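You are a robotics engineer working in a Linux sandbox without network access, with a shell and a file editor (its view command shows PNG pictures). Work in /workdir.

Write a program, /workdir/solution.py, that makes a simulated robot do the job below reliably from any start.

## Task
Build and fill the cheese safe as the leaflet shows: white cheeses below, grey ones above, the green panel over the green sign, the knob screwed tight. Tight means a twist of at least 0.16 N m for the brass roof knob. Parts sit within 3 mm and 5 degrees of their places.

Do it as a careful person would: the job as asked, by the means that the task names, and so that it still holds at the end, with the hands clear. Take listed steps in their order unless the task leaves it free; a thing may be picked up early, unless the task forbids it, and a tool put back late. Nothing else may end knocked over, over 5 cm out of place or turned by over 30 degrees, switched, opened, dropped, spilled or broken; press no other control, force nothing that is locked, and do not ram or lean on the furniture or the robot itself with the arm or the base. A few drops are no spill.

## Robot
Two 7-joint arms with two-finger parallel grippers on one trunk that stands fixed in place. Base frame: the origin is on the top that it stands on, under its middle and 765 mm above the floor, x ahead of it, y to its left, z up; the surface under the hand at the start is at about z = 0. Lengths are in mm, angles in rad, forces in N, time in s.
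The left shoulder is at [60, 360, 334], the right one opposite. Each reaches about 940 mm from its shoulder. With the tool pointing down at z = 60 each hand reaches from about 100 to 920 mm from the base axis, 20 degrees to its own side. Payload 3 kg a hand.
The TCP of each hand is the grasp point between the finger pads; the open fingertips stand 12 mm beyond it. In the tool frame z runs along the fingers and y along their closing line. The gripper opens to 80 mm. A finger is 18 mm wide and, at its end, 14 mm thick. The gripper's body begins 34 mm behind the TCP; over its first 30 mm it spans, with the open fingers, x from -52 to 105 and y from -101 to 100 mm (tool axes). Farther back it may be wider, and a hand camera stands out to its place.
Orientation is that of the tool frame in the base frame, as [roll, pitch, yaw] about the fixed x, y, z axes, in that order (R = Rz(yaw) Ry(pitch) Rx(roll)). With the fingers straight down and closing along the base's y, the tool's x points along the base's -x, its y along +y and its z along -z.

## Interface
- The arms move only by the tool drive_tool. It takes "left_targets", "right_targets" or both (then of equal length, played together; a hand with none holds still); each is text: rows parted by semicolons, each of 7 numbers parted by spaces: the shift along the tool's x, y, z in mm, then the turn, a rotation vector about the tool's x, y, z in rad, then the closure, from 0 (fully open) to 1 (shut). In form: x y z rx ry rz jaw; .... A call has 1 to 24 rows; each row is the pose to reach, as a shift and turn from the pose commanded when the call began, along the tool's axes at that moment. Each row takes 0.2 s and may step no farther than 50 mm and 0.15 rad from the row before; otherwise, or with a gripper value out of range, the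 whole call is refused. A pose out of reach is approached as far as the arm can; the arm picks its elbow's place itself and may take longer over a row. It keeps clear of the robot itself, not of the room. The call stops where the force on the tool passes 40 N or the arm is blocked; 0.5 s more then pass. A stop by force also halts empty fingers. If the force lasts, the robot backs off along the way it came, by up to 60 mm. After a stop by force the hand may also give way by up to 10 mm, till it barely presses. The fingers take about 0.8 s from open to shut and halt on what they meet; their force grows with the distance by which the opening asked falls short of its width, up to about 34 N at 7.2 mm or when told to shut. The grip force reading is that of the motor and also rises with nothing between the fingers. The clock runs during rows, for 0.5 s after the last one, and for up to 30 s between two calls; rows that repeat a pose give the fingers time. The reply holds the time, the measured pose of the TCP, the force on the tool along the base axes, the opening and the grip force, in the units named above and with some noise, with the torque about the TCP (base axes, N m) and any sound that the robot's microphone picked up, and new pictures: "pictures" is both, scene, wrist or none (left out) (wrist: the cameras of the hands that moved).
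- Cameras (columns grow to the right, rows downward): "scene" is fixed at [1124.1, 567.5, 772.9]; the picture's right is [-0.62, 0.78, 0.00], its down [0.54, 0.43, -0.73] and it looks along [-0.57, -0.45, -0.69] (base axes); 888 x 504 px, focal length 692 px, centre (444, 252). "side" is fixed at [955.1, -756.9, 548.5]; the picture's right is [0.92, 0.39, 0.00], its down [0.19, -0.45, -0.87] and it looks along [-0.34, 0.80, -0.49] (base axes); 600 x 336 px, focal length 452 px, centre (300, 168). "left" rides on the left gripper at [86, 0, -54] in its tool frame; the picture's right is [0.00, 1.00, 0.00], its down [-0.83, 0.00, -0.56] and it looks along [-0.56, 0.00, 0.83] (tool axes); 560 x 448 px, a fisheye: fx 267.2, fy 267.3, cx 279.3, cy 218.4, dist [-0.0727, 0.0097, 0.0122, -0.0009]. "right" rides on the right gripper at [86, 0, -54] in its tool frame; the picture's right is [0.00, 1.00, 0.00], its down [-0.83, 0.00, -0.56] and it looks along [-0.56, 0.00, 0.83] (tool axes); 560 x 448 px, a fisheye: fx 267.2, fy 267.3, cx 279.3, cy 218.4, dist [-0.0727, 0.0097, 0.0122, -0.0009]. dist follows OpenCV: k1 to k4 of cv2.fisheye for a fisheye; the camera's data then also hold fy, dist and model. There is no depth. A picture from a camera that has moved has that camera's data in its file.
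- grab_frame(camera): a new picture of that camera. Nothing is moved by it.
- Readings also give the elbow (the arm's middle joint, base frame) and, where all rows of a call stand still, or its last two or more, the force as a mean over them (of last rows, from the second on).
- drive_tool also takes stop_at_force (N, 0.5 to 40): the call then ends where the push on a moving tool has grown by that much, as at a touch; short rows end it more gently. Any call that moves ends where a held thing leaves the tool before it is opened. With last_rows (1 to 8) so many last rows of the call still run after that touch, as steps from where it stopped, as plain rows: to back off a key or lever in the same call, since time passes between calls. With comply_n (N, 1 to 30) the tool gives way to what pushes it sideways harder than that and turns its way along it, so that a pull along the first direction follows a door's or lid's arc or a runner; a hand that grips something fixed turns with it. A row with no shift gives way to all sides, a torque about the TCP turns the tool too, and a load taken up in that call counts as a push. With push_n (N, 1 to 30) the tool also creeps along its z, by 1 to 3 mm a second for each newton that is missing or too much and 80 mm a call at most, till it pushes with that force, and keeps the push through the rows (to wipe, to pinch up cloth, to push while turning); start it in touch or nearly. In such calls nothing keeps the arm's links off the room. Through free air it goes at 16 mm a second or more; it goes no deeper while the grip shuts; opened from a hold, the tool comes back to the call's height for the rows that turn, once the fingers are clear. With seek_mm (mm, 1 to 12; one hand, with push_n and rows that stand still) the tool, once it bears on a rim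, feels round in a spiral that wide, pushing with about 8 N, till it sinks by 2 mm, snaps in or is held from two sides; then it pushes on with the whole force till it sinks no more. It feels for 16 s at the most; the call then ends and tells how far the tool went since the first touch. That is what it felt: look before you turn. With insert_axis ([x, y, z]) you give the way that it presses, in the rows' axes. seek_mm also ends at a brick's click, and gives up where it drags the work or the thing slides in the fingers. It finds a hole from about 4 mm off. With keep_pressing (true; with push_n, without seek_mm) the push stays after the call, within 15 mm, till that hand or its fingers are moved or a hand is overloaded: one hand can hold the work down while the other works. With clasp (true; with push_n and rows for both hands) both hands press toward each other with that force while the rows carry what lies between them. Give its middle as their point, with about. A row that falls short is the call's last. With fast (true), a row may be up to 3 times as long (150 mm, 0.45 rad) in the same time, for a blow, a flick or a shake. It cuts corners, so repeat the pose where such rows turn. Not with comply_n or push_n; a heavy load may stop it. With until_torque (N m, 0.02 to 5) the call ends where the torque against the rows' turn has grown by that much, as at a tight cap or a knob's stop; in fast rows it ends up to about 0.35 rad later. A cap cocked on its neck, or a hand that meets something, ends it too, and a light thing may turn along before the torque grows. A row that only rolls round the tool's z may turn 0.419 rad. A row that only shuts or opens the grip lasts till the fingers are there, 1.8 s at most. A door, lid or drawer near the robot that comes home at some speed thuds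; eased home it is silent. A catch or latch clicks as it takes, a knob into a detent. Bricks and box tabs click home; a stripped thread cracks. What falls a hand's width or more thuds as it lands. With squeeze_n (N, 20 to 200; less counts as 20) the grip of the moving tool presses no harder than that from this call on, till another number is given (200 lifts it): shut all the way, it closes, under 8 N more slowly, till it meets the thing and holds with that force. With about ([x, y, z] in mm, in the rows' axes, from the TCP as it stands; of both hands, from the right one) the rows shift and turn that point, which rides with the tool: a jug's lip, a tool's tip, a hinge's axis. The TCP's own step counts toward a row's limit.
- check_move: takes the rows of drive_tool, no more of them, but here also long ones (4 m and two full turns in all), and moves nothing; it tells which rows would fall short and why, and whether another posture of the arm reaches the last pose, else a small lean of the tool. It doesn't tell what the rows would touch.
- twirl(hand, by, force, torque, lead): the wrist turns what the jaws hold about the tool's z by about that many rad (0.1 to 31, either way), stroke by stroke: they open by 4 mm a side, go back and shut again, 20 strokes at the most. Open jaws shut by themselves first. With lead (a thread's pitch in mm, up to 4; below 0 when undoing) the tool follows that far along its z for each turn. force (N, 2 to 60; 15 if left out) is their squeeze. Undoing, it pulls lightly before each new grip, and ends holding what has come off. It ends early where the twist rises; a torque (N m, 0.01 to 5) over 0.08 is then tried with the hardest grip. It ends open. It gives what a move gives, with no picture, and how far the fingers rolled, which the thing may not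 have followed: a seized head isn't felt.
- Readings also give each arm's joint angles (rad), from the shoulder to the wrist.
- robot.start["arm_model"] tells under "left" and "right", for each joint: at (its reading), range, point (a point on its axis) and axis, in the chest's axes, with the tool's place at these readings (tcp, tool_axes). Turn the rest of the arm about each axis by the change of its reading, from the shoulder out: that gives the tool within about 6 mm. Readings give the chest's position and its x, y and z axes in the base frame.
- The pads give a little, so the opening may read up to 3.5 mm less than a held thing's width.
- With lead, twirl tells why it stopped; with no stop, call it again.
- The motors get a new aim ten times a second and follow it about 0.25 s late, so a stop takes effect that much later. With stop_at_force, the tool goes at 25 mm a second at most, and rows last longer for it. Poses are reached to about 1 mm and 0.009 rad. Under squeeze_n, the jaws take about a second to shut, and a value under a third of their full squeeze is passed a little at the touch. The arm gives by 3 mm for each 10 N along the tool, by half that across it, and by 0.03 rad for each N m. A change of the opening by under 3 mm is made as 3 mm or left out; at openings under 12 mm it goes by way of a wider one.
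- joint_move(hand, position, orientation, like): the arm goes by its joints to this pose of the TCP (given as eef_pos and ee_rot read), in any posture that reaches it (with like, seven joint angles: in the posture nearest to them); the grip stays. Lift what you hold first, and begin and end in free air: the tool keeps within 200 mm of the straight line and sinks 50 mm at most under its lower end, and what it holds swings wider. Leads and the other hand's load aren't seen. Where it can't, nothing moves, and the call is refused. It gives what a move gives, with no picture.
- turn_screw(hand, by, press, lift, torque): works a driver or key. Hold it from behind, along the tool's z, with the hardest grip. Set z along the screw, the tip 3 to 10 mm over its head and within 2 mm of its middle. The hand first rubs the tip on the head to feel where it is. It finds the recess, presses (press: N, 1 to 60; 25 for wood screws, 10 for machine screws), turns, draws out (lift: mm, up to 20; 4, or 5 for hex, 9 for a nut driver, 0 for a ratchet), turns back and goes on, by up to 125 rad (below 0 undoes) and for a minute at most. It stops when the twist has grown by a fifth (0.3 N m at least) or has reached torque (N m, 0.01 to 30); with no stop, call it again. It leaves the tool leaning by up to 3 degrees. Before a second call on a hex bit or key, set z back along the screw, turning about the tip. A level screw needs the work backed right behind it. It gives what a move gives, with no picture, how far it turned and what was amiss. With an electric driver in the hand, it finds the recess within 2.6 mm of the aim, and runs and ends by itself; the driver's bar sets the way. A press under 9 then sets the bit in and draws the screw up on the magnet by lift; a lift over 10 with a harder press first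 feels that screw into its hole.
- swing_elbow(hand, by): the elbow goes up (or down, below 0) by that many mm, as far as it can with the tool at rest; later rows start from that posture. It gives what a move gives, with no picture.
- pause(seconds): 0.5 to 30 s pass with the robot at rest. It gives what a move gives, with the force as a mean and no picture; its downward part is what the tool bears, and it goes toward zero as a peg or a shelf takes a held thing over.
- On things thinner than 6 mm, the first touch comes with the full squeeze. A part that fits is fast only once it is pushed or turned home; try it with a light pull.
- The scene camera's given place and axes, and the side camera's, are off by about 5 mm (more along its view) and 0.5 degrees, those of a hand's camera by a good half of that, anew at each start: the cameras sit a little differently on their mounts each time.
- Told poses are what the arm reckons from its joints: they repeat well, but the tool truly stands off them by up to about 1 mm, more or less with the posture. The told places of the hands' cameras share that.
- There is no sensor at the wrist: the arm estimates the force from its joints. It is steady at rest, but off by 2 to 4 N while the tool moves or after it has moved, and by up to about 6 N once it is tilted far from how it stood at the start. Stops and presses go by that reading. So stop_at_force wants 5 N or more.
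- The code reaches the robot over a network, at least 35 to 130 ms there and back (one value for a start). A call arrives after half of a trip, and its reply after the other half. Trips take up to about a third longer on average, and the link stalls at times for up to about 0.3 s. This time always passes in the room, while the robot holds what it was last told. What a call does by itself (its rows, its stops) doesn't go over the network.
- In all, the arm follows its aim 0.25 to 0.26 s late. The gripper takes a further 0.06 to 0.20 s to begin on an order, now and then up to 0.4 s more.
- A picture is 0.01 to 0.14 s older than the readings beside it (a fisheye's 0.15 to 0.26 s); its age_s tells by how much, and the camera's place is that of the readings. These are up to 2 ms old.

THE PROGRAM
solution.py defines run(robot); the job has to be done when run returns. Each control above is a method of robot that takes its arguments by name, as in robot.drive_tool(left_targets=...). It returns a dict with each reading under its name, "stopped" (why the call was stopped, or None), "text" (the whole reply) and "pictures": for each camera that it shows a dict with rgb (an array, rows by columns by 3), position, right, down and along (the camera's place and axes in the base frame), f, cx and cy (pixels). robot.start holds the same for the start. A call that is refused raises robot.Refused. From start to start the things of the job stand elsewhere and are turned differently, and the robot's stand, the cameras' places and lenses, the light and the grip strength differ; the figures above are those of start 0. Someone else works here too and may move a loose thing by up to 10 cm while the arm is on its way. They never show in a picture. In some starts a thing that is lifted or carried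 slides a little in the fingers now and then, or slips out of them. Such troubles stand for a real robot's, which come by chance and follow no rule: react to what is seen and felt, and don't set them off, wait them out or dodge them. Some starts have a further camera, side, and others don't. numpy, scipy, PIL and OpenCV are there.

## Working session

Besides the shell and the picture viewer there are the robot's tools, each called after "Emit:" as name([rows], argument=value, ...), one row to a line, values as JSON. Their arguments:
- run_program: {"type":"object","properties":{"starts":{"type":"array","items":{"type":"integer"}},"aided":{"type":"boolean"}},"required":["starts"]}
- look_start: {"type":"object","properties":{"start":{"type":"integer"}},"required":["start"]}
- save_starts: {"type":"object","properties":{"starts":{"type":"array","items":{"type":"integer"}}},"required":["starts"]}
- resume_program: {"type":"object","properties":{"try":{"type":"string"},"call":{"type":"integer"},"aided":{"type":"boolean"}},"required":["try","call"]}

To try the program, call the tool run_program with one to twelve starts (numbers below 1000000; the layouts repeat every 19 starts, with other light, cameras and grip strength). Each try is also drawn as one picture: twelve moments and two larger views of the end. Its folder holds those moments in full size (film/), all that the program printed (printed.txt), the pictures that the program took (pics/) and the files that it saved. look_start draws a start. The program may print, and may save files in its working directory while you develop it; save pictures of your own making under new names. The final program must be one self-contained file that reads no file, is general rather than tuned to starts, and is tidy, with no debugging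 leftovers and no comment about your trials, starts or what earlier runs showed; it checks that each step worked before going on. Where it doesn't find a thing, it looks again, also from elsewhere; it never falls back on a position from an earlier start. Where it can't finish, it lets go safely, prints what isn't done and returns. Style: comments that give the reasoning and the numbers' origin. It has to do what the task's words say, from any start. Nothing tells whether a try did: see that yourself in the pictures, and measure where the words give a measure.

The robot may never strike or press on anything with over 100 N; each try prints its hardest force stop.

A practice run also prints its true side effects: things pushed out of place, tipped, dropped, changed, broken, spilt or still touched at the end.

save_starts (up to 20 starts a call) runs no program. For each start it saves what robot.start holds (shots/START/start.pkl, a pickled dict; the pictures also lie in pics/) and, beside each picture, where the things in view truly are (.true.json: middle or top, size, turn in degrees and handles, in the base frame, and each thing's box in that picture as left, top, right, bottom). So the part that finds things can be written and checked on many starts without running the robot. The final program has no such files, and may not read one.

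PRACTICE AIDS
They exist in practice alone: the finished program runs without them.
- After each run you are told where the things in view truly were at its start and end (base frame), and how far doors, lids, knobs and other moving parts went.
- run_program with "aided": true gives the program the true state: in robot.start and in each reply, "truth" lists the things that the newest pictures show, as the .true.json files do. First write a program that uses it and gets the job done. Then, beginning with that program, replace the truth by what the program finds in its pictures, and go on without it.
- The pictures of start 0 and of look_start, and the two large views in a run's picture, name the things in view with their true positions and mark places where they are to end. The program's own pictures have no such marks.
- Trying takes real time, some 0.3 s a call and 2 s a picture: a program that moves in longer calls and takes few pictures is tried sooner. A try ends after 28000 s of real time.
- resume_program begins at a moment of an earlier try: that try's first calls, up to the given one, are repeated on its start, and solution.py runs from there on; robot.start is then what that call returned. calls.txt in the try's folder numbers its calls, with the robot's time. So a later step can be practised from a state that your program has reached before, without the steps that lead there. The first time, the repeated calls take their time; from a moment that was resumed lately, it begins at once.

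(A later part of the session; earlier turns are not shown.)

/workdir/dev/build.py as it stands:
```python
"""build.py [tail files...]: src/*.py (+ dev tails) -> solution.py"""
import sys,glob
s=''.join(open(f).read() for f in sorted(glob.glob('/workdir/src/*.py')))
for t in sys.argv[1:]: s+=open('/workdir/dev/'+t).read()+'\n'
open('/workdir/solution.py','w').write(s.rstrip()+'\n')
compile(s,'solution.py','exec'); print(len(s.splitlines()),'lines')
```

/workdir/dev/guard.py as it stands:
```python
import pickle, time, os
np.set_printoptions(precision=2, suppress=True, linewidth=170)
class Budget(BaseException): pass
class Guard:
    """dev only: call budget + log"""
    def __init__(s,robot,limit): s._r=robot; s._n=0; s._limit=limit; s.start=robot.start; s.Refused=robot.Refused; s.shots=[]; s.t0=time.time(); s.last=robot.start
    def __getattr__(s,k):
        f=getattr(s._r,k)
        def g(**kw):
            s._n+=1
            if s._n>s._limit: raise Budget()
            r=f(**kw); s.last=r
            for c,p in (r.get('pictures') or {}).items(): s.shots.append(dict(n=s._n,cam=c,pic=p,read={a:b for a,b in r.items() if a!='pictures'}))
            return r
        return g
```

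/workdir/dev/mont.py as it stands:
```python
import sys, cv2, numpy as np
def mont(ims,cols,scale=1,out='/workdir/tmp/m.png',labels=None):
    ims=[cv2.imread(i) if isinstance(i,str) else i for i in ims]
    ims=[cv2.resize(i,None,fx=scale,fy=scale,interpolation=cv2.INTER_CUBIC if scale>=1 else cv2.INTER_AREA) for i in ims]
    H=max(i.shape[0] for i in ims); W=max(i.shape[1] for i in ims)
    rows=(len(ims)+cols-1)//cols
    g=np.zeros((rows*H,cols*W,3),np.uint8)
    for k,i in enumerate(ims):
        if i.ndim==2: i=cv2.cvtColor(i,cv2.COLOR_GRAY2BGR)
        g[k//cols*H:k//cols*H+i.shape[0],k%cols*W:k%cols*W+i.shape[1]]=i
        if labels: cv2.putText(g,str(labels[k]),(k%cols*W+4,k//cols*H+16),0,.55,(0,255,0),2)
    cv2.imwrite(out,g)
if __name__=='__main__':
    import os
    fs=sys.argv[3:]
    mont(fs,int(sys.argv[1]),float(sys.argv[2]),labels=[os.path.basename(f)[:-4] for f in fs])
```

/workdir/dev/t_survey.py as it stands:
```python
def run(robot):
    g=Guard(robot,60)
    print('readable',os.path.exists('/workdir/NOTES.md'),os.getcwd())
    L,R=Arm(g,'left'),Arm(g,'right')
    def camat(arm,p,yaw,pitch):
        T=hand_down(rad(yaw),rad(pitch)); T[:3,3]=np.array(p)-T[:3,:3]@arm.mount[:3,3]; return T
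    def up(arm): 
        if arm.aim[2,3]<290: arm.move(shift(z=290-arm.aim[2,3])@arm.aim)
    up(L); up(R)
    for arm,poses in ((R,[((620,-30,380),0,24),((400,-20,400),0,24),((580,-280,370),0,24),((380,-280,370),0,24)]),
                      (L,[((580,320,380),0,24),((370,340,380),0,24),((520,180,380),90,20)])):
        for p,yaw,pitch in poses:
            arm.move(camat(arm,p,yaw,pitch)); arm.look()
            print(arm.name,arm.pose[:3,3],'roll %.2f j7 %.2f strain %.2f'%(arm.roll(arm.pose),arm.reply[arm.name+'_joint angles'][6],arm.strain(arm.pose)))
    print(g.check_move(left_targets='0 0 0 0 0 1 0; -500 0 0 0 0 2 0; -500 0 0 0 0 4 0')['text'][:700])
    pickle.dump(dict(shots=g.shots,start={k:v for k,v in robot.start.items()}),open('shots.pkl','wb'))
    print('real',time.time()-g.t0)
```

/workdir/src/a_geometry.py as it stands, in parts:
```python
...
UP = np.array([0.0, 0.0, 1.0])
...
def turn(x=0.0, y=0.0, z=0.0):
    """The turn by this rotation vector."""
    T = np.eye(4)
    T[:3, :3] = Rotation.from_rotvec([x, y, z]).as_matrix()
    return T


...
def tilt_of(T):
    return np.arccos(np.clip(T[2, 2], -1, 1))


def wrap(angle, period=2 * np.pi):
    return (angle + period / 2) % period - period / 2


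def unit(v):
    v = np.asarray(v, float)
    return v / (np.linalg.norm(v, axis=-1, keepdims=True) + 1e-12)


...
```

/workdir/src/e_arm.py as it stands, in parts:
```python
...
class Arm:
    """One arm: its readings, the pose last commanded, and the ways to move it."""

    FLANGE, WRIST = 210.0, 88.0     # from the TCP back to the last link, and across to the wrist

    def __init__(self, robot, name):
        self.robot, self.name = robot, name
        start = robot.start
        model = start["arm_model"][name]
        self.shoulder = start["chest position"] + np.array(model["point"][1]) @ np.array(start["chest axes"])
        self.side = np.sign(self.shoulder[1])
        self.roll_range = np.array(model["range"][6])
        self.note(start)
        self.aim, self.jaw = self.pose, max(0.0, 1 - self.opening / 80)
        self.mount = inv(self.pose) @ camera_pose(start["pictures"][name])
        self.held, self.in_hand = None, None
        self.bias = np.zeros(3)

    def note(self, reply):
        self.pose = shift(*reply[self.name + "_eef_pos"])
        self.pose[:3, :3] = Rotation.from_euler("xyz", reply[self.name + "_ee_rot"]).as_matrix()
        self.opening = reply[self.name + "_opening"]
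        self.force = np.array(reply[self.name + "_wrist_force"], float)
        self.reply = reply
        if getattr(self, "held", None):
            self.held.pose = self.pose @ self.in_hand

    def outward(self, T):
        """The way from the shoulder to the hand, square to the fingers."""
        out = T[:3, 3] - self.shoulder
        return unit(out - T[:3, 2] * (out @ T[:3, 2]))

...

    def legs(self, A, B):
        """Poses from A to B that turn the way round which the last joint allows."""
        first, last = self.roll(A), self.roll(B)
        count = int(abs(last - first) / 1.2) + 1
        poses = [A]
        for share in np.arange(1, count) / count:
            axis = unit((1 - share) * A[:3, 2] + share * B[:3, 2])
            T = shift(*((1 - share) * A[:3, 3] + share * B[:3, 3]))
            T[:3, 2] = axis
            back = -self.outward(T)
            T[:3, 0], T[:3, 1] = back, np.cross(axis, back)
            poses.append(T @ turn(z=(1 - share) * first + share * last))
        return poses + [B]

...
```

Emit:
run_program(starts=[19,20], aided=true)

```text
start 19: the program ran to its end; ended at 21 s after 15 calls; force stops 0; side effects: none; picture: runs/007_start19/film.png
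truly, at the start (base frame, mm): cheese safe base middle [538.0, 58.0, 14.0], turned 81.0 degrees; goat cheese dish middle [674.0, -198.0, 26.0], turned 89.0 degrees; cheese safe shelf middle [590.0, -337.0, 48.0], turned 15.0 degrees; white goat cheese middle [727.0, 245.0, 19.0], turned -154.0 degrees; white goat cheese middle [524.0, 248.0, 19.0], turned 89.0 degrees; ash goat cheese middle [604.0, 246.0, 19.0], turned 89.0 degrees; ash goat cheese middle [433.0, 206.0, 17.0], turned -44.0 degrees; grooved corner post middle [685.0, 304.0, 66.0], turned 89.0 degrees; grooved corner post middle [605.0, 306.0, 66.0], turned 89.0 degrees; grooved corner post middle [525.0, 308.0, 66.0], turned 89.0 degrees; grooved corner post middle [445.0, 310.0, 66.0], turned 89.0 degrees; plain gauze panel middle [447.0, 413.0, 55.0], turned 89.0 degrees; plain gauze panel middle [527.0, 412.0, 55.0], turned 89.0 degrees; plain gauze panel middle [687.0, 408.0, 55.0], turned 89.0 degrees; green gauze panel middle [607.0, 410.0, 55.0], turned 89.0 degrees; cheese safe roof middle [380.0, -273.0, 35.0], turned -4.0 degrees
truly, at the end (base frame, mm): cheese safe base middle [538.0, 58.0, 14.0], turned 81.0 degrees; goat cheese dish middle [674.0, -198.0, 26.0], turned 89.0 degrees; cheese safe shelf middle [590.0, -337.0, 48.0], turned 15.0 degrees; white goat cheese middle [727.0, 245.0, 19.0], turned -154.0 degrees; white goat cheese middle [524.0, 248.0, 19.0], turned 89.0 degrees; ash goat cheese middle [604.0, 246.0, 19.0], turned 89.0 degrees; ash goat cheese middle [433.0, 206.0, 17.0], turned -44.0 degrees; grooved corner post middle [685.0, 304.0, 66.0], turned 89.0 degrees; grooved corner post middle [605.0, 306.0, 66.0], turned 89.0 degrees; grooved corner post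 middle [525.0, 308.0, 66.0], turned 89.0 degrees; grooved corner post middle [445.0, 310.0, 66.0], turned 89.0 degrees; plain gauze panel middle [447.0, 413.0, 55.0], turned 89.0 degrees; plain gauze panel middle [527.0, 412.0, 55.0], turned 89.0 degrees; plain gauze panel middle [687.0, 408.0, 55.0], turned 89.0 degrees; green gauze panel middle [607.0, 410.0, 55.0], turned 89.0 degrees; cheese safe roof middle [380.0, -273.0, 35.0], turned -4.0 degrees
readable True /workdir/runs/007_start19
right [677.5 -29.6 294.6] roll 0.52 j7 0.48 strain 1.17
right [457.4 -20.2 314.5] roll 0.74 j7 0.56 strain 0.00
right [ 637.3 -279.9  284.1] roll 0.14 j7 0.10 strain 0.00
right [ 437.1 -279.7  284. ] roll 0.21 j7 0.15 strain 0.00
left [635.4 321.  294.9] roll -0.08 j7 0.07 strain 0.00
left [425.4 340.1 294.5] roll -0.06 j7 0.04 strain 0.00
left [520.1 242.1 298.9] roll -1.78 j7 1.43 strain 0.00
every row is in reach
real 18.941534757614136

start 20: the program ran to its end; ended at 23 s after 17 calls; force stops 0; side effects: none; picture: runs/007_start20/film.png
truly, at the start (base frame, mm): cheese safe base middle [492.0, 5.0, 14.0], turned 86.0 degrees; goat cheese dish middle [674.0, -198.0, 26.0], turned 89.0 degrees; cheese safe shelf middle [653.0, -337.0, 48.0], turned 89.0 degrees; white goat cheese middle [697.0, 249.0, 19.0], turned 92.0 degrees; white goat cheese middle [537.0, 244.0, 19.0], turned 92.0 degrees; ash goat cheese middle [617.0, 247.0, 19.0], turned 92.0 degrees; ash goat cheese middle [292.0, 391.0, 11.0], turned 98.0 degrees; grooved corner post middle [695.0, 309.0, 66.0], turned 92.0 degrees; grooved corner post middle [615.0, 307.0, 66.0], turned 92.0 degrees; grooved corner post middle [535.0, 304.0, 66.0], turned 92.0 degrees;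 grooved corner post middle [456.0, 302.0, 66.0], turned 92.0 degrees; plain gauze panel middle [452.0, 406.0, 55.0], turned 92.0 degrees; plain gauze panel middle [532.0, 408.0, 55.0], turned 92.0 degrees; plain gauze panel middle [692.0, 413.0, 55.0], turned 92.0 degrees; green gauze panel middle [612.0, 411.0, 55.0], turned 92.0 degrees; cheese safe roof middle [471.0, -344.0, 36.0], turned 76.0 degrees
truly, at the end (base frame, mm): cheese safe base middle [492.0, 5.0, 14.0], turned 86.0 degrees; goat cheese dish middle [674.0, -198.0, 26.0], turned 89.0 degrees; cheese safe shelf middle [653.0, -337.0, 48.0], turned 89.0 degrees; white goat cheese middle [697.0, 249.0, 19.0], turned 92.0 degrees; white goat cheese middle [537.0, 244.0, 19.0], turned 92.0 degrees; ash goat cheese middle [617.0, 247.0, 19.0], turned 92.0 degrees; ash goat cheese middle [292.0, 391.0, 11.0], turned 98.0 degrees; grooved corner post middle [695.0, 309.0, 66.0], turned 92.0 degrees; grooved corner post middle [615.0, 307.0, 66.0], turned 92.0 degrees; grooved corner post middle [535.0, 304.0, 66.0], turned 92.0 degrees; grooved corner post middle [456.0, 302.0, 66.0], turned 92.0 degrees; plain gauze panel middle [452.0, 406.0, 55.0], turned 92.0 degrees; plain gauze panel middle [532.0, 408.0, 55.0], turned 92.0 degrees; plain gauze panel middle [692.0, 413.0, 55.0], turned 92.0 degrees; green gauze panel middle [612.0, 411.0, 55.0], turned 92.0 degrees; cheese safe roof middle [471.0, -344.0, 36.0], turned 76.0 degrees
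readable True /workdir/runs/007_start20
right [675.3 -30.6 295.5] roll 0.52 j7 0.49 strain 1.12
right [455.7 -20.9 315.3] roll 0.74 j7 0.57 strain 0.00
right [ 635.4 -280.7  285.3] roll 0.14 j7 0.11 strain 0.00
right [ 435.9 -280.5  284.8] roll 0.21 j7 0.14 strain 0.00
left [637.  320.2 294.2] roll -0.08 j7 0.07 strain 0.00
left [427.  340.5 294.2] roll -0.06 j7 0.03 strain 0.00
left [519.6 243.4 298.3] roll -1.78 j7 1.42 strain 0.00
every row is in reach
real 21.24147319793701
```

```bash
cd /workdir; ls runs/007_start20/pics; python dev/mont.py 4 0.8 $(ls runs/007_start20/pics/*.png | grep -v 000_)
```

```text
000_left.json
000_left.png
000_right.json
000_right.png
000_scene.json
000_scene.png
000_side.json
000_side.png
004_right.json
004_right.png
007_right.json
007_right.png
009_right.json
009_right.png
012_right.json
012_right.png
014_left.json
014_left.png
017_left.json
017_left.png
019_left.json
019_left.png
```

View /workdir/tmp/m.png

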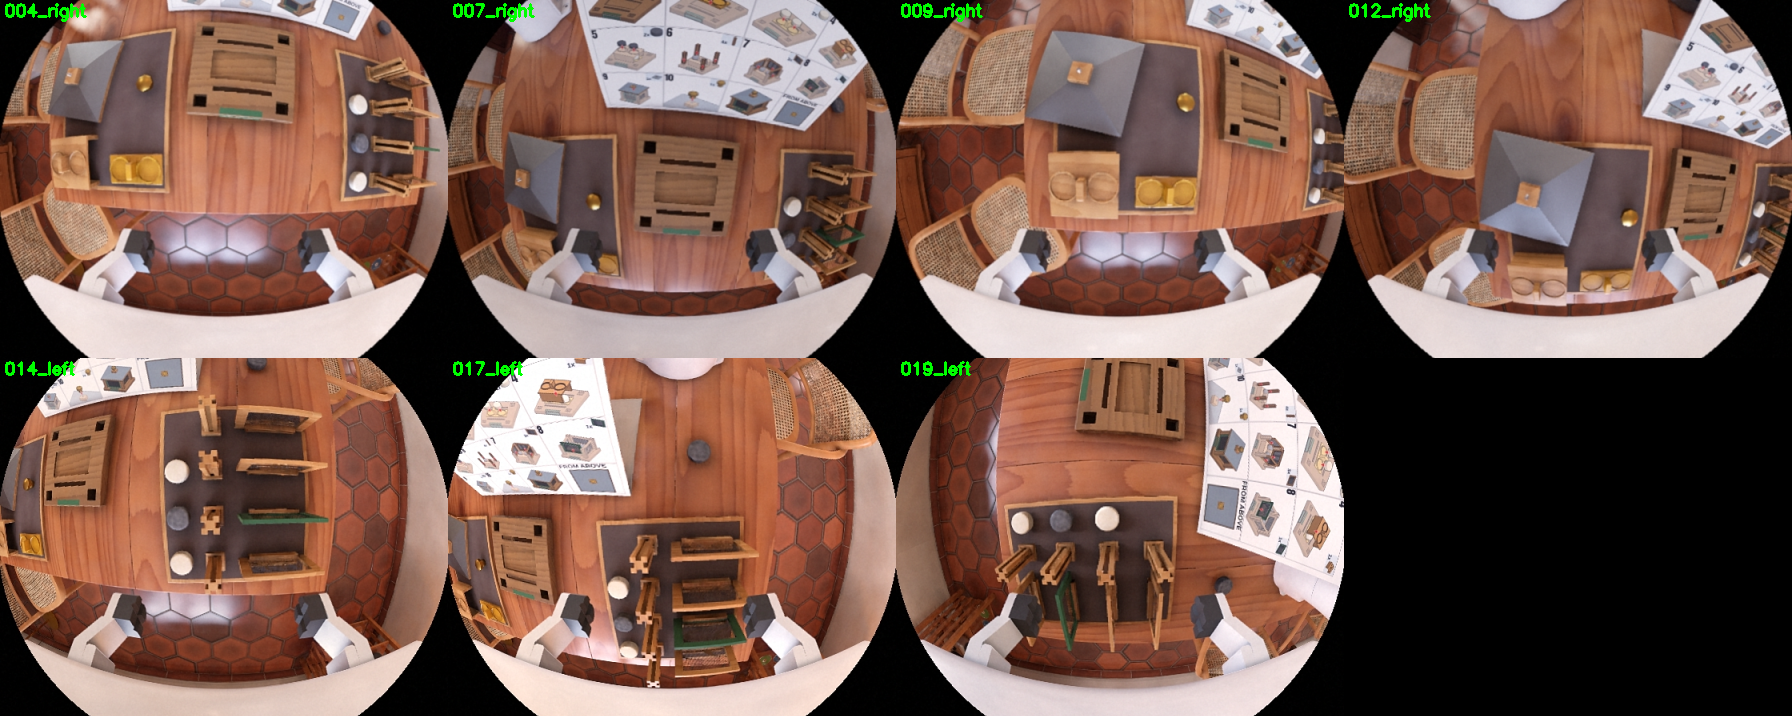

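```bash
cd /workdir; python - <<'E'
p='src/e_arm.py'
s=open(p).read()
a=s.index('    def outward(self, T):'); b=s.index('    def legs(self')
s=s[:a]+'''    def posture(self, T):
        """The wrist, the forearm's way, and the way from wrist to last link, with the elbow up."""
        axis = T[:3, 2]
        flange = T[:3, 3] - self.FLANGE * axis
        forearm = (flange - self.shoulder) * [1, 1, 0]
        for _ in range(3):
            out = unit(forearm - axis * (forearm @ axis))
            wrist = flange - self.WRIST * out
            far, line = np.linalg.norm(wrist - self.shoulder), unit(wrist - self.shoulder)
            bend = np.arccos(min(1, (far ** 2 + self.LOWER ** 2 - self.UPPER ** 2) / (2 * far * self.LOWER)))
            bend += self.CRANK
            forearm = np.cos(bend) * line + np.sin(bend) * unit(line * line[2] - UP)
        return wrist, forearm, out

    def roll(self, T):
        """The last joint's angle about the tool's z; it is 0 with the camera on the wrist's side."""
        back, middle = -self.posture(T)[2], self.roll_range.mean()
        return middle + wrap(np.arctan2(np.cross(back, T[:3, 0]) @ T[:3, 2], back @ T[:3, 0]) - middle)

    def strain(self, T):
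        """0 for an easy pose; 1 where the arm is stretched or folded, or its wrist at an end."""
        wrist, forearm, out = self.posture(T)
        far = np.linalg.norm(wrist - self.shoulder)
        spare = np.abs(self.roll(T) - self.roll_range).min() - 0.12 - 0.2 * tilt_of(T @ turn(x=np.pi))
        return max(0.0, (far - 640) / 68, (300 - far) / 70, 1 - spare / 0.4, (0.4 - forearm @ out) / 0.3)

'''+s[b:]
s=s.replace("back = -self.outward(T)\n","back = -self.posture(T)[2]\n")
s=s.replace('''    FLANGE, WRIST = 210.0, 88.0     # from the TCP back to the last link, and across to the wrist
''','''    # From the arm model: the upper arm, the forearm and the angle of its crank, the way from
    # the wrist across to the last link, and from there down to the TCP.
    UPPER, LOWER, CRANK, WRIST, FLANGE = 326.6, 392.8, 0.21, 88.0, 207.0
''')
s=s.replace('''np.array(model["range"][6])''','''np.array(model["range"][6]) * np.sign(np.dot(model["axis"][6], model["tool_axes"][2]))''')
s=s.replace('''        self.note(start)
        self.aim, self.jaw''','''        self.held, self.in_hand = None, None
        self.note(start)
        self.aim, self.jaw''').replace('''        self.held, self.in_hand = None, None
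        self.bias = np.zeros(3)
''','').replace('getattr(self, "held", None)','self.held')
open(p,'w').write(s)
p='dev/t_survey.py'
s=open(p).read()
s=s.replace("((620,-30,380),0,24),((400,-20,400),0,24),((580,-280,370),0,24),((380,-280,370),0,24)","((560,-20,380),0,20),((400,-60,400),0,20),((430,-280,350),0,20),((600,-280,350),0,20)")
s=s.replace("((580,320,380),0,24),((370,340,380),0,24),((520,180,380),90,20)","((600,340,370),0,20),((380,380,380),0,20),((500,170,370),90,16)")
s=s.replace("    print(g.check_move","    #print(g.check_move")
open(p,'w').write(s)
E
python dev/build.py guard.py t_survey.py
```

```text
753 lines
```

Emit:
run_program(starts=[21,22,23,24,25,26,27,28,29], aided=true)

```text
start 21: the program ran to its end; ended at 20 s after 14 calls; force stops 0; side effects: none; picture: runs/008_start21/film.png
truly, at the start (base frame, mm): cheese safe base middle [517.0, 66.0, 14.0], turned 95.0 degrees; goat cheese dish middle [674.0, -198.0, 26.0], turned 89.0 degrees; cheese safe shelf middle [653.0, -337.0, 48.0], turned 89.0 degrees; white goat cheese middle [684.0, 245.0, 19.0], turned 89.0 degrees; white goat cheese middle [524.0, 248.0, 19.0], turned 89.0 degrees; ash goat cheese middle [604.0, 246.0, 19.0], turned 89.0 degrees; ash goat cheese middle [354.0, 313.0, 11.0], turned -162.0 degrees; grooved corner post middle [685.0, 304.0, 66.0], turned 89.0 degrees; grooved corner post middle [605.0, 306.0, 66.0], turned 89.0 degrees; grooved corner post middle [525.0, 308.0, 66.0], turned 89.0 degrees; grooved corner post middle [445.0, 310.0, 66.0], turned 89.0 degrees; plain gauze panel middle [447.0, 413.0, 55.0], turned 89.0 degrees; plain gauze panel middle [527.0, 412.0, 55.0], turned 89.0 degrees; plain gauze panel middle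 [687.0, 408.0, 55.0], turned 89.0 degrees; green gauze panel middle [607.0, 410.0, 55.0], turned 89.0 degrees; cheese safe roof middle [436.0, -278.0, 36.0], turned 84.0 degrees
truly, at the end (base frame, mm): cheese safe base middle [517.0, 66.0, 14.0], turned 95.0 degrees; goat cheese dish middle [674.0, -198.0, 26.0], turned 89.0 degrees; cheese safe shelf middle [653.0, -337.0, 48.0], turned 89.0 degrees; white goat cheese middle [684.0, 245.0, 19.0], turned 89.0 degrees; white goat cheese middle [524.0, 248.0, 19.0], turned 89.0 degrees; ash goat cheese middle [604.0, 246.0, 19.0], turned 89.0 degrees; ash goat cheese middle [354.0, 313.0, 11.0], turned -162.0 degrees; grooved corner post middle [685.0, 304.0, 66.0], turned 89.0 degrees; grooved corner post middle [605.0, 306.0, 66.0], turned 89.0 degrees; grooved corner post middle [525.0, 308.0, 66.0], turned 89.0 degrees; grooved corner post middle [445.0, 310.0, 66.0], turned 89.0 degrees; plain gauze panel middle [447.0, 413.0, 55.0], turned 89.0 degrees; plain gauze panel middle [527.0, 412.0, 55.0], turned 89.0 degrees; plain gauze panel middle [687.0, 408.0, 55.0], turned 89.0 degrees; green gauze panel middle [607.0, 410.0, 55.0], turned 89.0 degrees; cheese safe roof middle [436.0, -278.0, 36.0], turned 84.0 degrees
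readable True /workdir/runs/008_start21
right [622.1 -21.1 299.3] roll 0.47 j7 0.49 strain 0.30
right [462.4 -61.2 318.4] roll 0.51 j7 0.51 strain 0.00
right [ 492.5 -281.1  268.6] roll 0.13 j7 0.13 strain 0.00
right [ 662.3 -280.9  268.2] roll 0.11 j7 0.08 strain 0.00
left [662.4 341.3 288. ] roll -0.03 j7 0.05 strain 0.00
left [442.1 380.9 298.3] roll 0.04 j7 -0.04 strain 0.00
left [498.4 238.  293. ] roll -1.56 j7 1.49 strain 0.14
real 29.3224093914032

start 22: the program ran to its end; ended at 21 s after 16 calls; force stops 0; side effects: none; picture: runs/008_start22/film.png
truly, at the start (base frame, mm): cheese safe base middle [497.0, -5.0, 14.0], turned 94.0 degrees; goat cheese dish middle [624.0, -198.0, 26.0], turned 89.0 degrees; cheese safe shelf middle [603.0, -337.0, 48.0], turned 89.0 degrees; white goat cheese middle [634.0, 244.0, 19.0], turned 89.0 degrees; white goat cheese middle [487.0, 250.0, 19.0], turned 103.0 degrees; ash goat cheese middle [554.0, 246.0, 19.0], turned 89.0 degrees; ash goat cheese middle [247.0, 400.0, 11.0], turned -89.0 degrees; grooved corner post middle [635.0, 304.0, 66.0], turned 89.0 degrees; grooved corner post middle [555.0, 306.0, 66.0], turned 89.0 degrees; grooved corner post middle [475.0, 308.0, 66.0], turned 89.0 degrees; grooved corner post middle [395.0, 309.0, 66.0], turned 89.0 degrees; plain gauze panel middle [397.0, 413.0, 55.0], turned 89.0 degrees; plain gauze panel middle [477.0, 412.0, 55.0], turned 89.0 degrees; plain gauze panel middle [637.0, 408.0, 55.0], turned 89.0 degrees; green gauze panel middle [557.0, 410.0, 55.0], turned 89.0 degrees; cheese safe roof middle [434.0, -300.0, 36.0], turned 89.0 degrees
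truly, at the end (base frame, mm): cheese safe base middle [497.0, -5.0, 14.0], turned 94.0 degrees; goat cheese dish middle [624.0, -198.0, 26.0], turned 89.0 degrees; cheese safe shelf middle [603.0, -337.0, 48.0], turned 89.0 degrees; white goat cheese middle [634.0, 244.0, 19.0], turned 89.0 degrees; white goat cheese middle [487.0, 250.0, 19.0], turned 103.0 degrees; ash goat cheese middle [554.0, 246.0, 19.0], turned 89.0 degrees; ash goat cheese middle [247.0, 400.0, 11.0], turned -89.0 degrees; grooved corner post middle [635.0, 304.0, 66.0], turned 89.0 degrees; grooved corner post middle [555.0, 306.0, 66.0], turned 89.0 degrees; grooved corner post middle [475.0, 308.0, 66.0], turned 89.0 degrees; grooved corner post middle [395.0, 309.0, 66.0], turned 89.0 degrees; plain gauze panel middle [397.0, 413.0, 55.0], turned 89.0 degrees; plain gauze panel middle [477.0, 412.0, 55.0], turned 89.0 degrees; plain gauze panel middle [637.0, 408.0, 55.0], turned 89.0 degrees; green gauze panel middle [557.0, 410.0, 55.0], turned 89.0 degrees; cheese safe roof middle [434.0, -300.0, 36.0], turned 89.0 degrees
readable True /workdir/runs/008_start22
right [622.5 -19.3 299.3] roll 0.47 j7 0.51 strain 0.32
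right [462.7 -59.6 319. ] roll 0.51 j7 0.51 strain 0.00
right [ 493.  -279.2  269.7] roll 0.14 j7 0.14 strain 0.00
right [ 662.6 -279.2  269.4] roll 0.11 j7 0.10 strain 0.00
left [661.8 339.6 288.6] roll -0.03 j7 0.06 strain 0.00
left [441.4 379.6 298.7] roll 0.04 j7 -0.04 strain 0.00
left [500.  237.5 293.2] roll -1.55 j7 1.48 strain 0.12
real 27.487423419952393

start 23: the program ran to its end; ended at 19 s after 14 calls; force stops 0; side effects: none; picture: runs/008_start23/film.png
truly, at the start (base frame, mm): cheese safe base middle [641.0, 9.0, 14.0], turned 87.0 degrees; goat cheese dish middle [674.0, -198.0, 26.0], turned 89.0 degrees; cheese safe shelf middle [653.0, -337.0, 48.0], turned 89.0 degrees; white goat cheese middle [732.0, 444.0, 19.0], turned -92.0 degrees; white goat cheese middle [504.0, 241.0, 19.0], turned 101.0 degrees; ash goat cheese middle [604.0, 246.0, 19.0], turned 89.0 degrees; ash goat cheese middle [392.0, 410.0, 16.0], turned -144.0 degrees; grooved corner post middle [685.0, 304.0, 66.0], turned 89.0 degrees; grooved corner post middle [605.0, 306.0, 66.0], turned 89.0 degrees; grooved corner post middle [525.0, 308.0, 66.0], turned 89.0 degrees; grooved corner post middle [445.0, 309.0, 66.0], turned 89.0 degrees; plain gauze panel middle [447.0, 413.0, 55.0], turned 89.0 degrees; plain gauze panel middle [527.0, 412.0, 55.0], turned 89.0 degrees; plain gauze panel middle [687.0, 408.0, 55.0], turned 89.0 degrees; green gauze panel middle [607.0, 410.0, 55.0], turned 89.0 degrees; cheese safe roof middle [438.0, -299.0, 36.0], turned 6.0 degrees
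truly, at the end (base frame, mm): cheese safe base middle [641.0, 9.0, 14.0], turned 87.0 degrees; goat cheese dish middle [674.0, -198.0, 26.0], turned 89.0 degrees; cheese safe shelf middle [653.0, -337.0, 48.0], turned 89.0 degrees; white goat cheese middle [732.0, 444.0, 19.0], turned -92.0 degrees; white goat cheese middle [504.0, 241.0, 19.0], turned 101.0 degrees; ash goat cheese middle [604.0, 246.0, 19.0], turned 89.0 degrees; ash goat cheese middle [392.0, 410.0, 16.0], turned -144.0 degrees; grooved corner post middle [685.0, 304.0, 66.0], turned 89.0 degrees; grooved corner post middle [605.0, 306.0, 66.0], turned 89.0 degrees; grooved corner post middle [525.0, 308.0, 66.0], turned 89.0 degrees; grooved corner post middle [445.0, 309.0, 66.0], turned 89.0 degrees; plain gauze panel middle [447.0, 413.0, 55.0], turned 89.0 degrees; plain gauze panel middle [527.0, 412.0, 55.0], turned 89.0 degrees; plain gauze panel middle [687.0, 408.0, 55.0], turned 89.0 degrees; green gauze panel middle [607.0, 410.0, 55.0], turned 89.0 degrees; cheese safe roof middle [438.0, -299.0, 36.0], turned 6.0 degrees
readable True /workdir/runs/008_start23
right [622.8 -19.3 298.6] roll 0.47 j7 0.50 strain 0.33
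right [462.5 -59.1 318.6] roll 0.51 j7 0.51 strain 0.00
right [ 493.2 -279.1  269.1] roll 0.14 j7 0.14 strain 0.00
right [ 662.7 -279.3  268.7] roll 0.11 j7 0.09 strain 0.00
left [660.7 339.9 288. ] roll -0.03 j7 0.06 strain 0.00
left [440.7 379.9 298.8] roll 0.04 j7 -0.06 strain 0.00
left [499.8 237.  293.5] roll -1.55 j7 1.47 strain 0.13
real 26.22409200668335

start 24: the program ran to its end; ended at 21 s after 16 calls; force stops 0; side effects: none; picture: runs/008_start24/film.png
truly, at the start (base frame, mm): cheese safe base middle [539.0, 35.0, 14.0], turned 67.0 degrees; goat cheese dish middle [624.0, -198.0, 26.0], turned 89.0 degrees; cheese safe shelf middle [603.0, -337.0, 48.0], turned 89.0 degrees; white goat cheese middle [640.0, 245.0, 19.0], turned 90.0 degrees; white goat cheese middle [480.0, 244.0, 19.0], turned 90.0 degrees; ash goat cheese middle [580.0, 244.0, 19.0], turned -156.0 degrees; ash goat cheese middle [358.0, 224.0, 19.0], turned 65.0 degrees; grooved corner post middle [639.0, 305.0, 66.0], turned 90.0 degrees; grooved corner post middle [559.0, 304.0, 66.0], turned 90.0 degrees; grooved corner post middle [479.0, 304.0, 66.0], turned 90.0 degrees; grooved corner post middle [399.0, 303.0, 66.0], turned 90.0 degrees; plain gauze panel middle [398.0, 407.0, 55.0], turned 90.0 degrees; plain gauze panel middle [478.0, 408.0, 55.0], turned 90.0 degrees; plain gauze panel middle [638.0, 409.0, 55.0], turned 90.0 degrees; green gauze panel middle [558.0, 408.0, 55.0], turned 90.0 degrees; cheese safe roof middle [378.0, -292.0, 36.0], turned -112.0 degrees
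truly, at the end (base frame, mm): cheese safe base middle [539.0, 35.0, 14.0], turned 67.0 degrees; goat cheese dish middle [624.0, -198.0, 26.0], turned 89.0 degrees; cheese safe shelf middle [603.0, -337.0, 48.0], turned 89.0 degrees; white goat cheese middle [640.0, 245.0, 19.0], turned 90.0 degrees; white goat cheese middle [480.0, 244.0, 19.0], turned 90.0 degrees; ash goat cheese middle [580.0, 244.0, 19.0], turned -156.0 degrees; ash goat cheese middle [358.0, 224.0, 19.0], turned 65.0 degrees; grooved corner post middle [639.0, 305.0, 66.0], turned 90.0 degrees; grooved corner post middle [559.0, 304.0, 66.0], turned 90.0 degrees; grooved corner post middle [479.0, 304.0, 66.0], turned 90.0 degrees; grooved corner post middle [399.0, 303.0, 66.0], turned 90.0 degrees; plain gauze panel middle [398.0, 407.0, 55.0], turned 90.0 degrees; plain gauze panel middle [478.0, 408.0, 55.0], turned 90.0 degrees; plain gauze panel middle [638.0, 409.0, 55.0], turned 90.0 degrees; green gauze panel middle [558.0, 408.0, 55.0], turned 90.0 degrees; cheese safe roof middle [378.0, -292.0, 36.0], turned -112.0 degrees
readable True /workdir/runs/008_start24
right [623.2 -20.1 299. ] roll 0.47 j7 0.51 strain 0.33
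right [463.5 -60.6 318.2] roll 0.51 j7 0.51 strain 0.00
right [ 493.2 -280.5  268.8] roll 0.14 j7 0.14 strain 0.00
right [ 662.7 -280.1  268.4] roll 0.11 j7 0.10 strain 0.00
left [660.8 341.1 288.9] roll -0.02 j7 0.02 strain 0.00
left [441.2 380.6 298.5] roll 0.04 j7 -0.03 strain 0.00
left [499.2 236.7 292.9] roll -1.56 j7 1.50 strain 0.14
real 27.87795639038086

start 25: the program ran to its end; ended at 21 s after 15 calls; force stops 0; side effects: none; picture: runs/008_start25/film.png
truly, at the start (base frame, mm): cheese safe base middle [526.0, -6.0, 14.0], turned 82.0 degrees; goat cheese dish middle [646.0, -251.0, 26.0], turned -1.0 degrees; cheese safe shelf middle [603.0, -387.0, 48.0], turned 89.0 degrees; white goat cheese middle [679.0, 206.0, 19.0], turned -92.0 degrees; white goat cheese middle [473.0, 201.0, 19.0], turned 86.0 degrees; ash goat cheese middle [533.0, 189.0, 19.0], turned -154.0 degrees; ash goat cheese middle [359.0, 205.0, 19.0], turned 169.0 degrees; grooved corner post middle [637.0, 250.0, 66.0], turned 86.0 degrees; grooved corner post middle [557.0, 255.0, 66.0], turned 86.0 degrees; grooved corner post middle [477.0, 260.0, 66.0], turned 86.0 degrees; grooved corner post middle [398.0, 266.0, 66.0], turned 86.0 degrees; plain gauze panel middle [405.0, 370.0, 55.0], turned 86.0 degrees; plain gauze panel middle [484.0, 364.0, 55.0], turned 86.0 degrees; plain gauze panel middle [644.0, 353.0, 55.0], turned 86.0 degrees; green gauze panel middle [564.0, 359.0, 55.0], turned 86.0 degrees; cheese safe roof middle [434.0, -403.0, 36.0], turned -11.0 degrees
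truly, at the end (base frame, mm): cheese safe base middle [526.0, -6.0, 14.0], turned 82.0 degrees; goat cheese dish middle [646.0, -251.0, 26.0], turned -1.0 degrees; cheese safe shelf middle [603.0, -387.0, 48.0], turned 89.0 degrees; white goat cheese middle [679.0, 206.0, 19.0], turned -92.0 degrees; white goat cheese middle [473.0, 201.0, 19.0], turned 86.0 degrees; ash goat cheese middle [533.0, 189.0, 19.0], turned -154.0 degrees; ash goat cheese middle [359.0, 205.0, 19.0], turned 169.0 degrees; grooved corner post middle [637.0, 250.0, 66.0], turned 86.0 degrees; grooved corner post middle [557.0, 255.0, 66.0], turned 86.0 degrees; grooved corner post middle [477.0, 260.0, 66.0], turned 86.0 degrees; grooved corner post middle [398.0, 266.0, 66.0], turned 86.0 degrees; plain gauze panel middle [405.0, 370.0, 55.0], turned 86.0 degrees; plain gauze panel middle [484.0, 364.0, 55.0], turned 86.0 degrees; plain gauze panel middle [644.0, 353.0, 55.0], turned 86.0 degrees; green gauze panel middle [564.0, 359.0, 55.0], turned 86.0 degrees; cheese safe roof middle [434.0, -403.0, 36.0], turned -11.0 degrees
readable True /workdir/runs/008_start25
right [623.7 -19.8 298.8] roll 0.47 j7 0.50 strain 0.33
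right [463.3 -60.  319.2] roll 0.51 j7 0.52 strain 0.00
right [ 493.6 -280.5  269. ] roll 0.14 j7 0.14 strain 0.00
right [ 663.4 -280.   268.8] roll 0.11 j7 0.10 strain 0.00
left [661.3 340.8 288.6] roll -0.03 j7 0.04 strain 0.00
left [440.9 380.7 298.6] roll 0.04 j7 -0.04 strain 0.00
left [499.1 237.7 293.7] roll -1.56 j7 1.50 strain 0.15
real 23.955878734588623

start 26: the program ran to its end; ended at 19 s after 14 calls; force stops 0; side effects: none; picture: runs/008_start26/film.png
truly, at the start (base frame, mm): cheese safe base middle [539.0, -11.0, 14.0], turned 87.0 degrees; goat cheese dish middle [696.0, -203.0, 26.0], turned 168.0 degrees; cheese safe shelf middle [653.0, -337.0, 48.0], turned 89.0 degrees; white goat cheese middle [676.0, 242.0, 19.0], turned 88.0 degrees; white goat cheese middle [516.0, 248.0, 19.0], turned 88.0 degrees; ash goat cheese middle [596.0, 245.0, 19.0], turned 88.0 degrees; ash goat cheese middle [384.0, 388.0, 16.0], turned -128.0 degrees; grooved corner post middle [678.0, 302.0, 66.0], turned 88.0 degrees; grooved corner post middle [598.0, 305.0, 66.0], turned 88.0 degrees; grooved corner post middle [518.0, 308.0, 66.0], turned 88.0 degrees; grooved corner post middle [439.0, 311.0, 66.0], turned 88.0 degrees; plain gauze panel middle [442.0, 415.0, 55.0], turned 88.0 degrees; plain gauze panel middle [522.0, 412.0, 55.0], turned 88.0 degrees; plain gauze panel middle [682.0, 406.0, 55.0], turned 88.0 degrees; green gauze panel middle [602.0, 409.0, 55.0], turned 88.0 degrees; cheese safe roof middle [433.0, -341.0, 34.0], turned 98.0 degrees
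truly, at the end (base frame, mm): cheese safe base middle [539.0, -11.0, 14.0], turned 87.0 degrees; goat cheese dish middle [696.0, -203.0, 26.0], turned 168.0 degrees; cheese safe shelf middle [653.0, -337.0, 48.0], turned 89.0 degrees; white goat cheese middle [676.0, 242.0, 19.0], turned 88.0 degrees; white goat cheese middle [516.0, 248.0, 19.0], turned 88.0 degrees; ash goat cheese middle [596.0, 245.0, 19.0], turned 88.0 degrees; ash goat cheese middle [384.0, 388.0, 16.0], turned -128.0 degrees; grooved corner post middle [678.0, 302.0, 66.0], turned 88.0 degrees; grooved corner post middle [598.0, 305.0, 66.0], turned 88.0 degrees; grooved corner post middle [518.0, 308.0, 66.0], turned 88.0 degrees; grooved corner post middle [439.0, 311.0, 66.0], turned 88.0 degrees; plain gauze panel middle [442.0, 415.0, 55.0], turned 88.0 degrees; plain gauze panel middle [522.0, 412.0, 55.0], turned 88.0 degrees; plain gauze panel middle [682.0, 406.0, 55.0], turned 88.0 degrees; green gauze panel middle [602.0, 409.0, 55.0], turned 88.0 degrees; cheese safe roof middle [433.0, -341.0, 34.0], turned 98.0 degrees
readable True /workdir/runs/008_start26
right [621.6 -20.7 299.2] roll 0.47 j7 0.51 strain 0.30
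right [461.8 -60.9 318.9] roll 0.51 j7 0.52 strain 0.00
right [ 491.2 -281.   269.3] roll 0.14 j7 0.14 strain 0.00
right [ 661.7 -281.   269.3] roll 0.11 j7 0.10 strain 0.00
left [663.  340.4 288. ] roll -0.03 j7 0.03 strain 0.00
left [443.1 380.  298.5] roll 0.04 j7 -0.03 strain 0.00
left [499.9 238.9 292.9] roll -1.55 j7 1.49 strain 0.13
real 25.808011531829834

start 27: the program ran to its end; ended at 18 s after 14 calls; force stops 0; side effects: none; picture: runs/008_start27/film.png
truly, at the start (base frame, mm): cheese safe base middle [538.0, 50.0, 14.0], turned 95.0 degrees; goat cheese dish middle [648.0, -192.0, 26.0], turned -13.0 degrees; cheese safe shelf middle [653.0, -337.0, 48.0], turned 89.0 degrees; white goat cheese middle [699.0, 238.0, 19.0], turned -131.0 degrees; white goat cheese middle [524.0, 248.0, 19.0], turned 89.0 degrees; ash goat cheese middle [604.0, 246.0, 19.0], turned 89.0 degrees; ash goat cheese middle [340.0, 319.0, 11.0], turned -173.0 degrees; grooved corner post middle [685.0, 304.0, 66.0], turned 89.0 degrees; grooved corner post middle [605.0, 306.0, 66.0], turned 89.0 degrees; grooved corner post middle [525.0, 308.0, 66.0], turned 89.0 degrees; grooved corner post middle [445.0, 309.0, 66.0], turned 89.0 degrees; plain gauze panel middle [447.0, 413.0, 55.0], turned 89.0 degrees; plain gauze panel middle [527.0, 412.0, 55.0], turned 89.0 degrees; plain gauze panel middle [687.0, 408.0, 55.0], turned 89.0 degrees; green gauze panel middle [607.0, 410.0, 55.0], turned 89.0 degrees; cheese safe roof middle [484.0, -300.0, 36.0], turned 89.0 degrees
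truly, at the end (base frame, mm): cheese safe base middle [538.0, 50.0, 14.0], turned 95.0 degrees; goat cheese dish middle [648.0, -192.0, 26.0], turned -13.0 degrees; cheese safe shelf middle [653.0, -337.0, 48.0], turned 89.0 degrees; white goat cheese middle [699.0, 238.0, 19.0], turned -131.0 degrees; white goat cheese middle [524.0, 248.0, 19.0], turned 89.0 degrees; ash goat cheese middle [604.0, 246.0, 19.0], turned 89.0 degrees; ash goat cheese middle [340.0, 319.0, 11.0], turned -173.0 degrees; grooved corner post middle [685.0, 304.0, 66.0], turned 89.0 degrees; grooved corner post middle [605.0, 306.0, 66.0], turned 89.0 degrees; grooved corner post middle [525.0, 308.0, 66.0], turned 89.0 degrees; grooved corner post middle [445.0, 309.0, 66.0], turned 89.0 degrees; plain gauze panel middle [447.0, 413.0, 55.0], turned 89.0 degrees; plain gauze panel middle [527.0, 412.0, 55.0], turned 89.0 degrees; plain gauze panel middle [687.0, 408.0, 55.0], turned 89.0 degrees; green gauze panel middle [607.0, 410.0, 55.0], turned 89.0 degrees; cheese safe roof middle [484.0, -300.0, 36.0], turned 89.0 degrees
readable True /workdir/runs/008_start27
right [622.3 -18.5 299.8] roll 0.47 j7 0.51 strain 0.34
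right [462.5 -59.2 319.7] roll 0.51 j7 0.52 strain 0.00
right [ 492.3 -278.8  269.6] roll 0.14 j7 0.14 strain 0.00
right [ 662.4 -278.5  268.7] roll 0.11 j7 0.10 strain 0.00
left [661.9 339.4 289. ] roll -0.03 j7 0.04 strain 0.00
left [441.6 379.7 298.5] roll 0.04 j7 -0.04 strain 0.00
left [500.5 237.7 293.1] roll -1.55 j7 1.49 strain 0.12
real 26.862561225891113

start 28: the program ran to its end; ended at 20 s after 15 calls; force stops 0; side effects: none; picture: runs/008_start28/film.png
truly, at the start (base frame, mm): cheese safe base middle [517.0, -12.0, 14.0], turned 87.0 degrees; goat cheese dish middle [624.0, -198.0, 26.0], turned 89.0 degrees; cheese safe shelf middle [603.0, -337.0, 48.0], turned 89.0 degrees; white goat cheese middle [612.0, 241.0, 19.0], turned 82.0 degrees; white goat cheese middle [474.0, 248.0, 19.0], turned 89.0 degrees; ash goat cheese middle [554.0, 246.0, 19.0], turned 89.0 degrees; ash goat cheese middle [353.0, 207.0, 17.0], turned 153.0 degrees; grooved corner post middle [635.0, 304.0, 66.0], turned 89.0 degrees; grooved corner post middle [555.0, 306.0, 66.0], turned 89.0 degrees; grooved corner post middle [475.0, 308.0, 66.0], turned 89.0 degrees; grooved corner post middle [395.0, 310.0, 66.0], turned 89.0 degrees; plain gauze panel middle [397.0, 413.0, 55.0], turned 89.0 degrees; plain gauze panel middle [477.0, 412.0, 55.0], turned 89.0 degrees; plain gauze panel middle [637.0, 408.0, 55.0], turned 89.0 degrees; green gauze panel middle [557.0, 410.0, 55.0], turned 89.0 degrees; cheese safe roof middle [337.0, -330.0, 33.0], turned -156.0 degrees
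truly, at the end (base frame, mm): cheese safe base middle [517.0, -12.0, 14.0], turned 87.0 degrees; goat cheese dish middle [624.0, -198.0, 26.0], turned 89.0 degrees; cheese safe shelf middle [603.0, -337.0, 48.0], turned 89.0 degrees; white goat cheese middle [612.0, 241.0, 19.0], turned 82.0 degrees; white goat cheese middle [474.0, 248.0, 19.0], turned 89.0 degrees; ash goat cheese middle [554.0, 246.0, 19.0], turned 89.0 degrees; ash goat cheese middle [353.0, 207.0, 17.0], turned 153.0 degrees; grooved corner post middle [635.0, 304.0, 66.0], turned 89.0 degrees; grooved corner post middle [555.0, 306.0, 66.0], turned 89.0 degrees; grooved corner post middle [475.0, 308.0, 66.0], turned 89.0 degrees; grooved corner post middle [395.0, 310.0, 66.0], turned 89.0 degrees; plain gauze panel middle [397.0, 413.0, 55.0], turned 89.0 degrees; plain gauze panel middle [477.0, 412.0, 55.0], turned 89.0 degrees; plain gauze panel middle [637.0, 408.0, 55.0], turned 89.0 degrees; green gauze panel middle [557.0, 410.0, 55.0], turned 89.0 degrees; cheese safe roof middle [337.0, -330.0, 33.0], turned -156.0 degrees
readable True /workdir/runs/008_start28
right [623.  -21.1 298.8] roll 0.46 j7 0.49 strain 0.30
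right [463.3 -61.1 318.8] roll 0.51 j7 0.51 strain 0.00
right [ 492.8 -280.9  269.4] roll 0.13 j7 0.13 strain 0.00
right [ 663.  -281.3  268.4] roll 0.11 j7 0.09 strain 0.00
left [661.4 341.1 288.2] roll -0.02 j7 0.03 strain 0.00
left [441.2 380.8 298.2] roll 0.04 j7 -0.04 strain 0.00
left [498.6 237.4 293.4] roll -1.55 j7 1.48 strain 0.12
real 25.882067680358887

start 29: the program ran to its end; ended at 21 s after 16 calls; force stops 0; side effects: none; picture: runs/008_start29/film.png
truly, at the start (base frame, mm): cheese safe base middle [501.0, 11.0, 14.0], turned 79.0 degrees; goat cheese dish middle [680.0, -201.0, 26.0], turned 89.0 degrees; cheese safe shelf middle [660.0, -341.0, 48.0], turned 89.0 degrees; white goat cheese middle [705.0, 250.0, 19.0], turned 57.0 degrees; white goat cheese middle [524.0, 248.0, 19.0], turned 89.0 degrees; ash goat cheese middle [587.0, 249.0, 19.0], turned -169.0 degrees; ash goat cheese middle [279.0, 353.0, 11.0], turned -168.0 degrees; grooved corner post middle [685.0, 304.0, 66.0], turned 89.0 degrees; grooved corner post middle [605.0, 306.0, 66.0], turned 89.0 degrees; grooved corner post middle [525.0, 308.0, 66.0], turned 89.0 degrees; grooved corner post middle [445.0, 309.0, 66.0], turned 89.0 degrees; plain gauze panel middle [447.0, 413.0, 55.0], turned 89.0 degrees; plain gauze panel middle [527.0, 412.0, 55.0], turned 89.0 degrees; plain gauze panel middle [687.0, 408.0, 55.0], turned 89.0 degrees; green gauze panel middle [607.0, 410.0, 55.0], turned 89.0 degrees; cheese safe roof middle [427.0, -316.0, 36.0], turned -30.0 degrees
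truly, at the end (base frame, mm): cheese safe base middle [501.0, 11.0, 14.0], turned 79.0 degrees; goat cheese dish middle [680.0, -201.0, 26.0], turned 89.0 degrees; cheese safe shelf middle [660.0, -341.0, 48.0], turned 89.0 degrees; white goat cheese middle [705.0, 250.0, 19.0], turned 57.0 degrees; white goat cheese middle [524.0, 248.0, 19.0], turned 89.0 degrees; ash goat cheese middle [587.0, 249.0, 19.0], turned -169.0 degrees; ash goat cheese middle [279.0, 353.0, 11.0], turned -168.0 degrees; grooved corner post middle [685.0, 304.0, 66.0], turned 89.0 degrees; grooved corner post middle [605.0, 306.0, 66.0], turned 89.0 degrees; grooved corner post middle [525.0, 308.0, 66.0], turned 89.0 degrees; grooved corner post middle [445.0, 309.0, 66.0], turned 89.0 degrees; plain gauze panel middle [447.0, 413.0, 55.0], turned 89.0 degrees; plain gauze panel middle [527.0, 412.0, 55.0], turned 89.0 degrees; plain gauze panel middle [687.0, 408.0, 55.0], turned 89.0 degrees; green gauze panel middle [607.0, 410.0, 55.0], turned 89.0 degrees; cheese safe roof middle [427.0, -316.0, 36.0], turned -30.0 degrees
readable True /workdir/runs/008_start29
right [621.5 -20.3 299.2] roll 0.47 j7 0.49 strain 0.30
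right [461.5 -60.6 319.5] roll 0.51 j7 0.51 strain 0.00
right [ 491.6 -280.6  269.6] roll 0.13 j7 0.13 strain 0.00
right [ 662.  -280.5  269. ] roll 0.10 j7 0.08 strain 0.00
left [662.4 340.2 288.4] roll -0.03 j7 0.04 strain 0.00
left [442.6 380.2 298.5] roll 0.04 j7 -0.04 strain 0.00
left [499.8 238.9 293.1] roll -1.55 j7 1.48 strain 0.12
real 26.97763967514038
```

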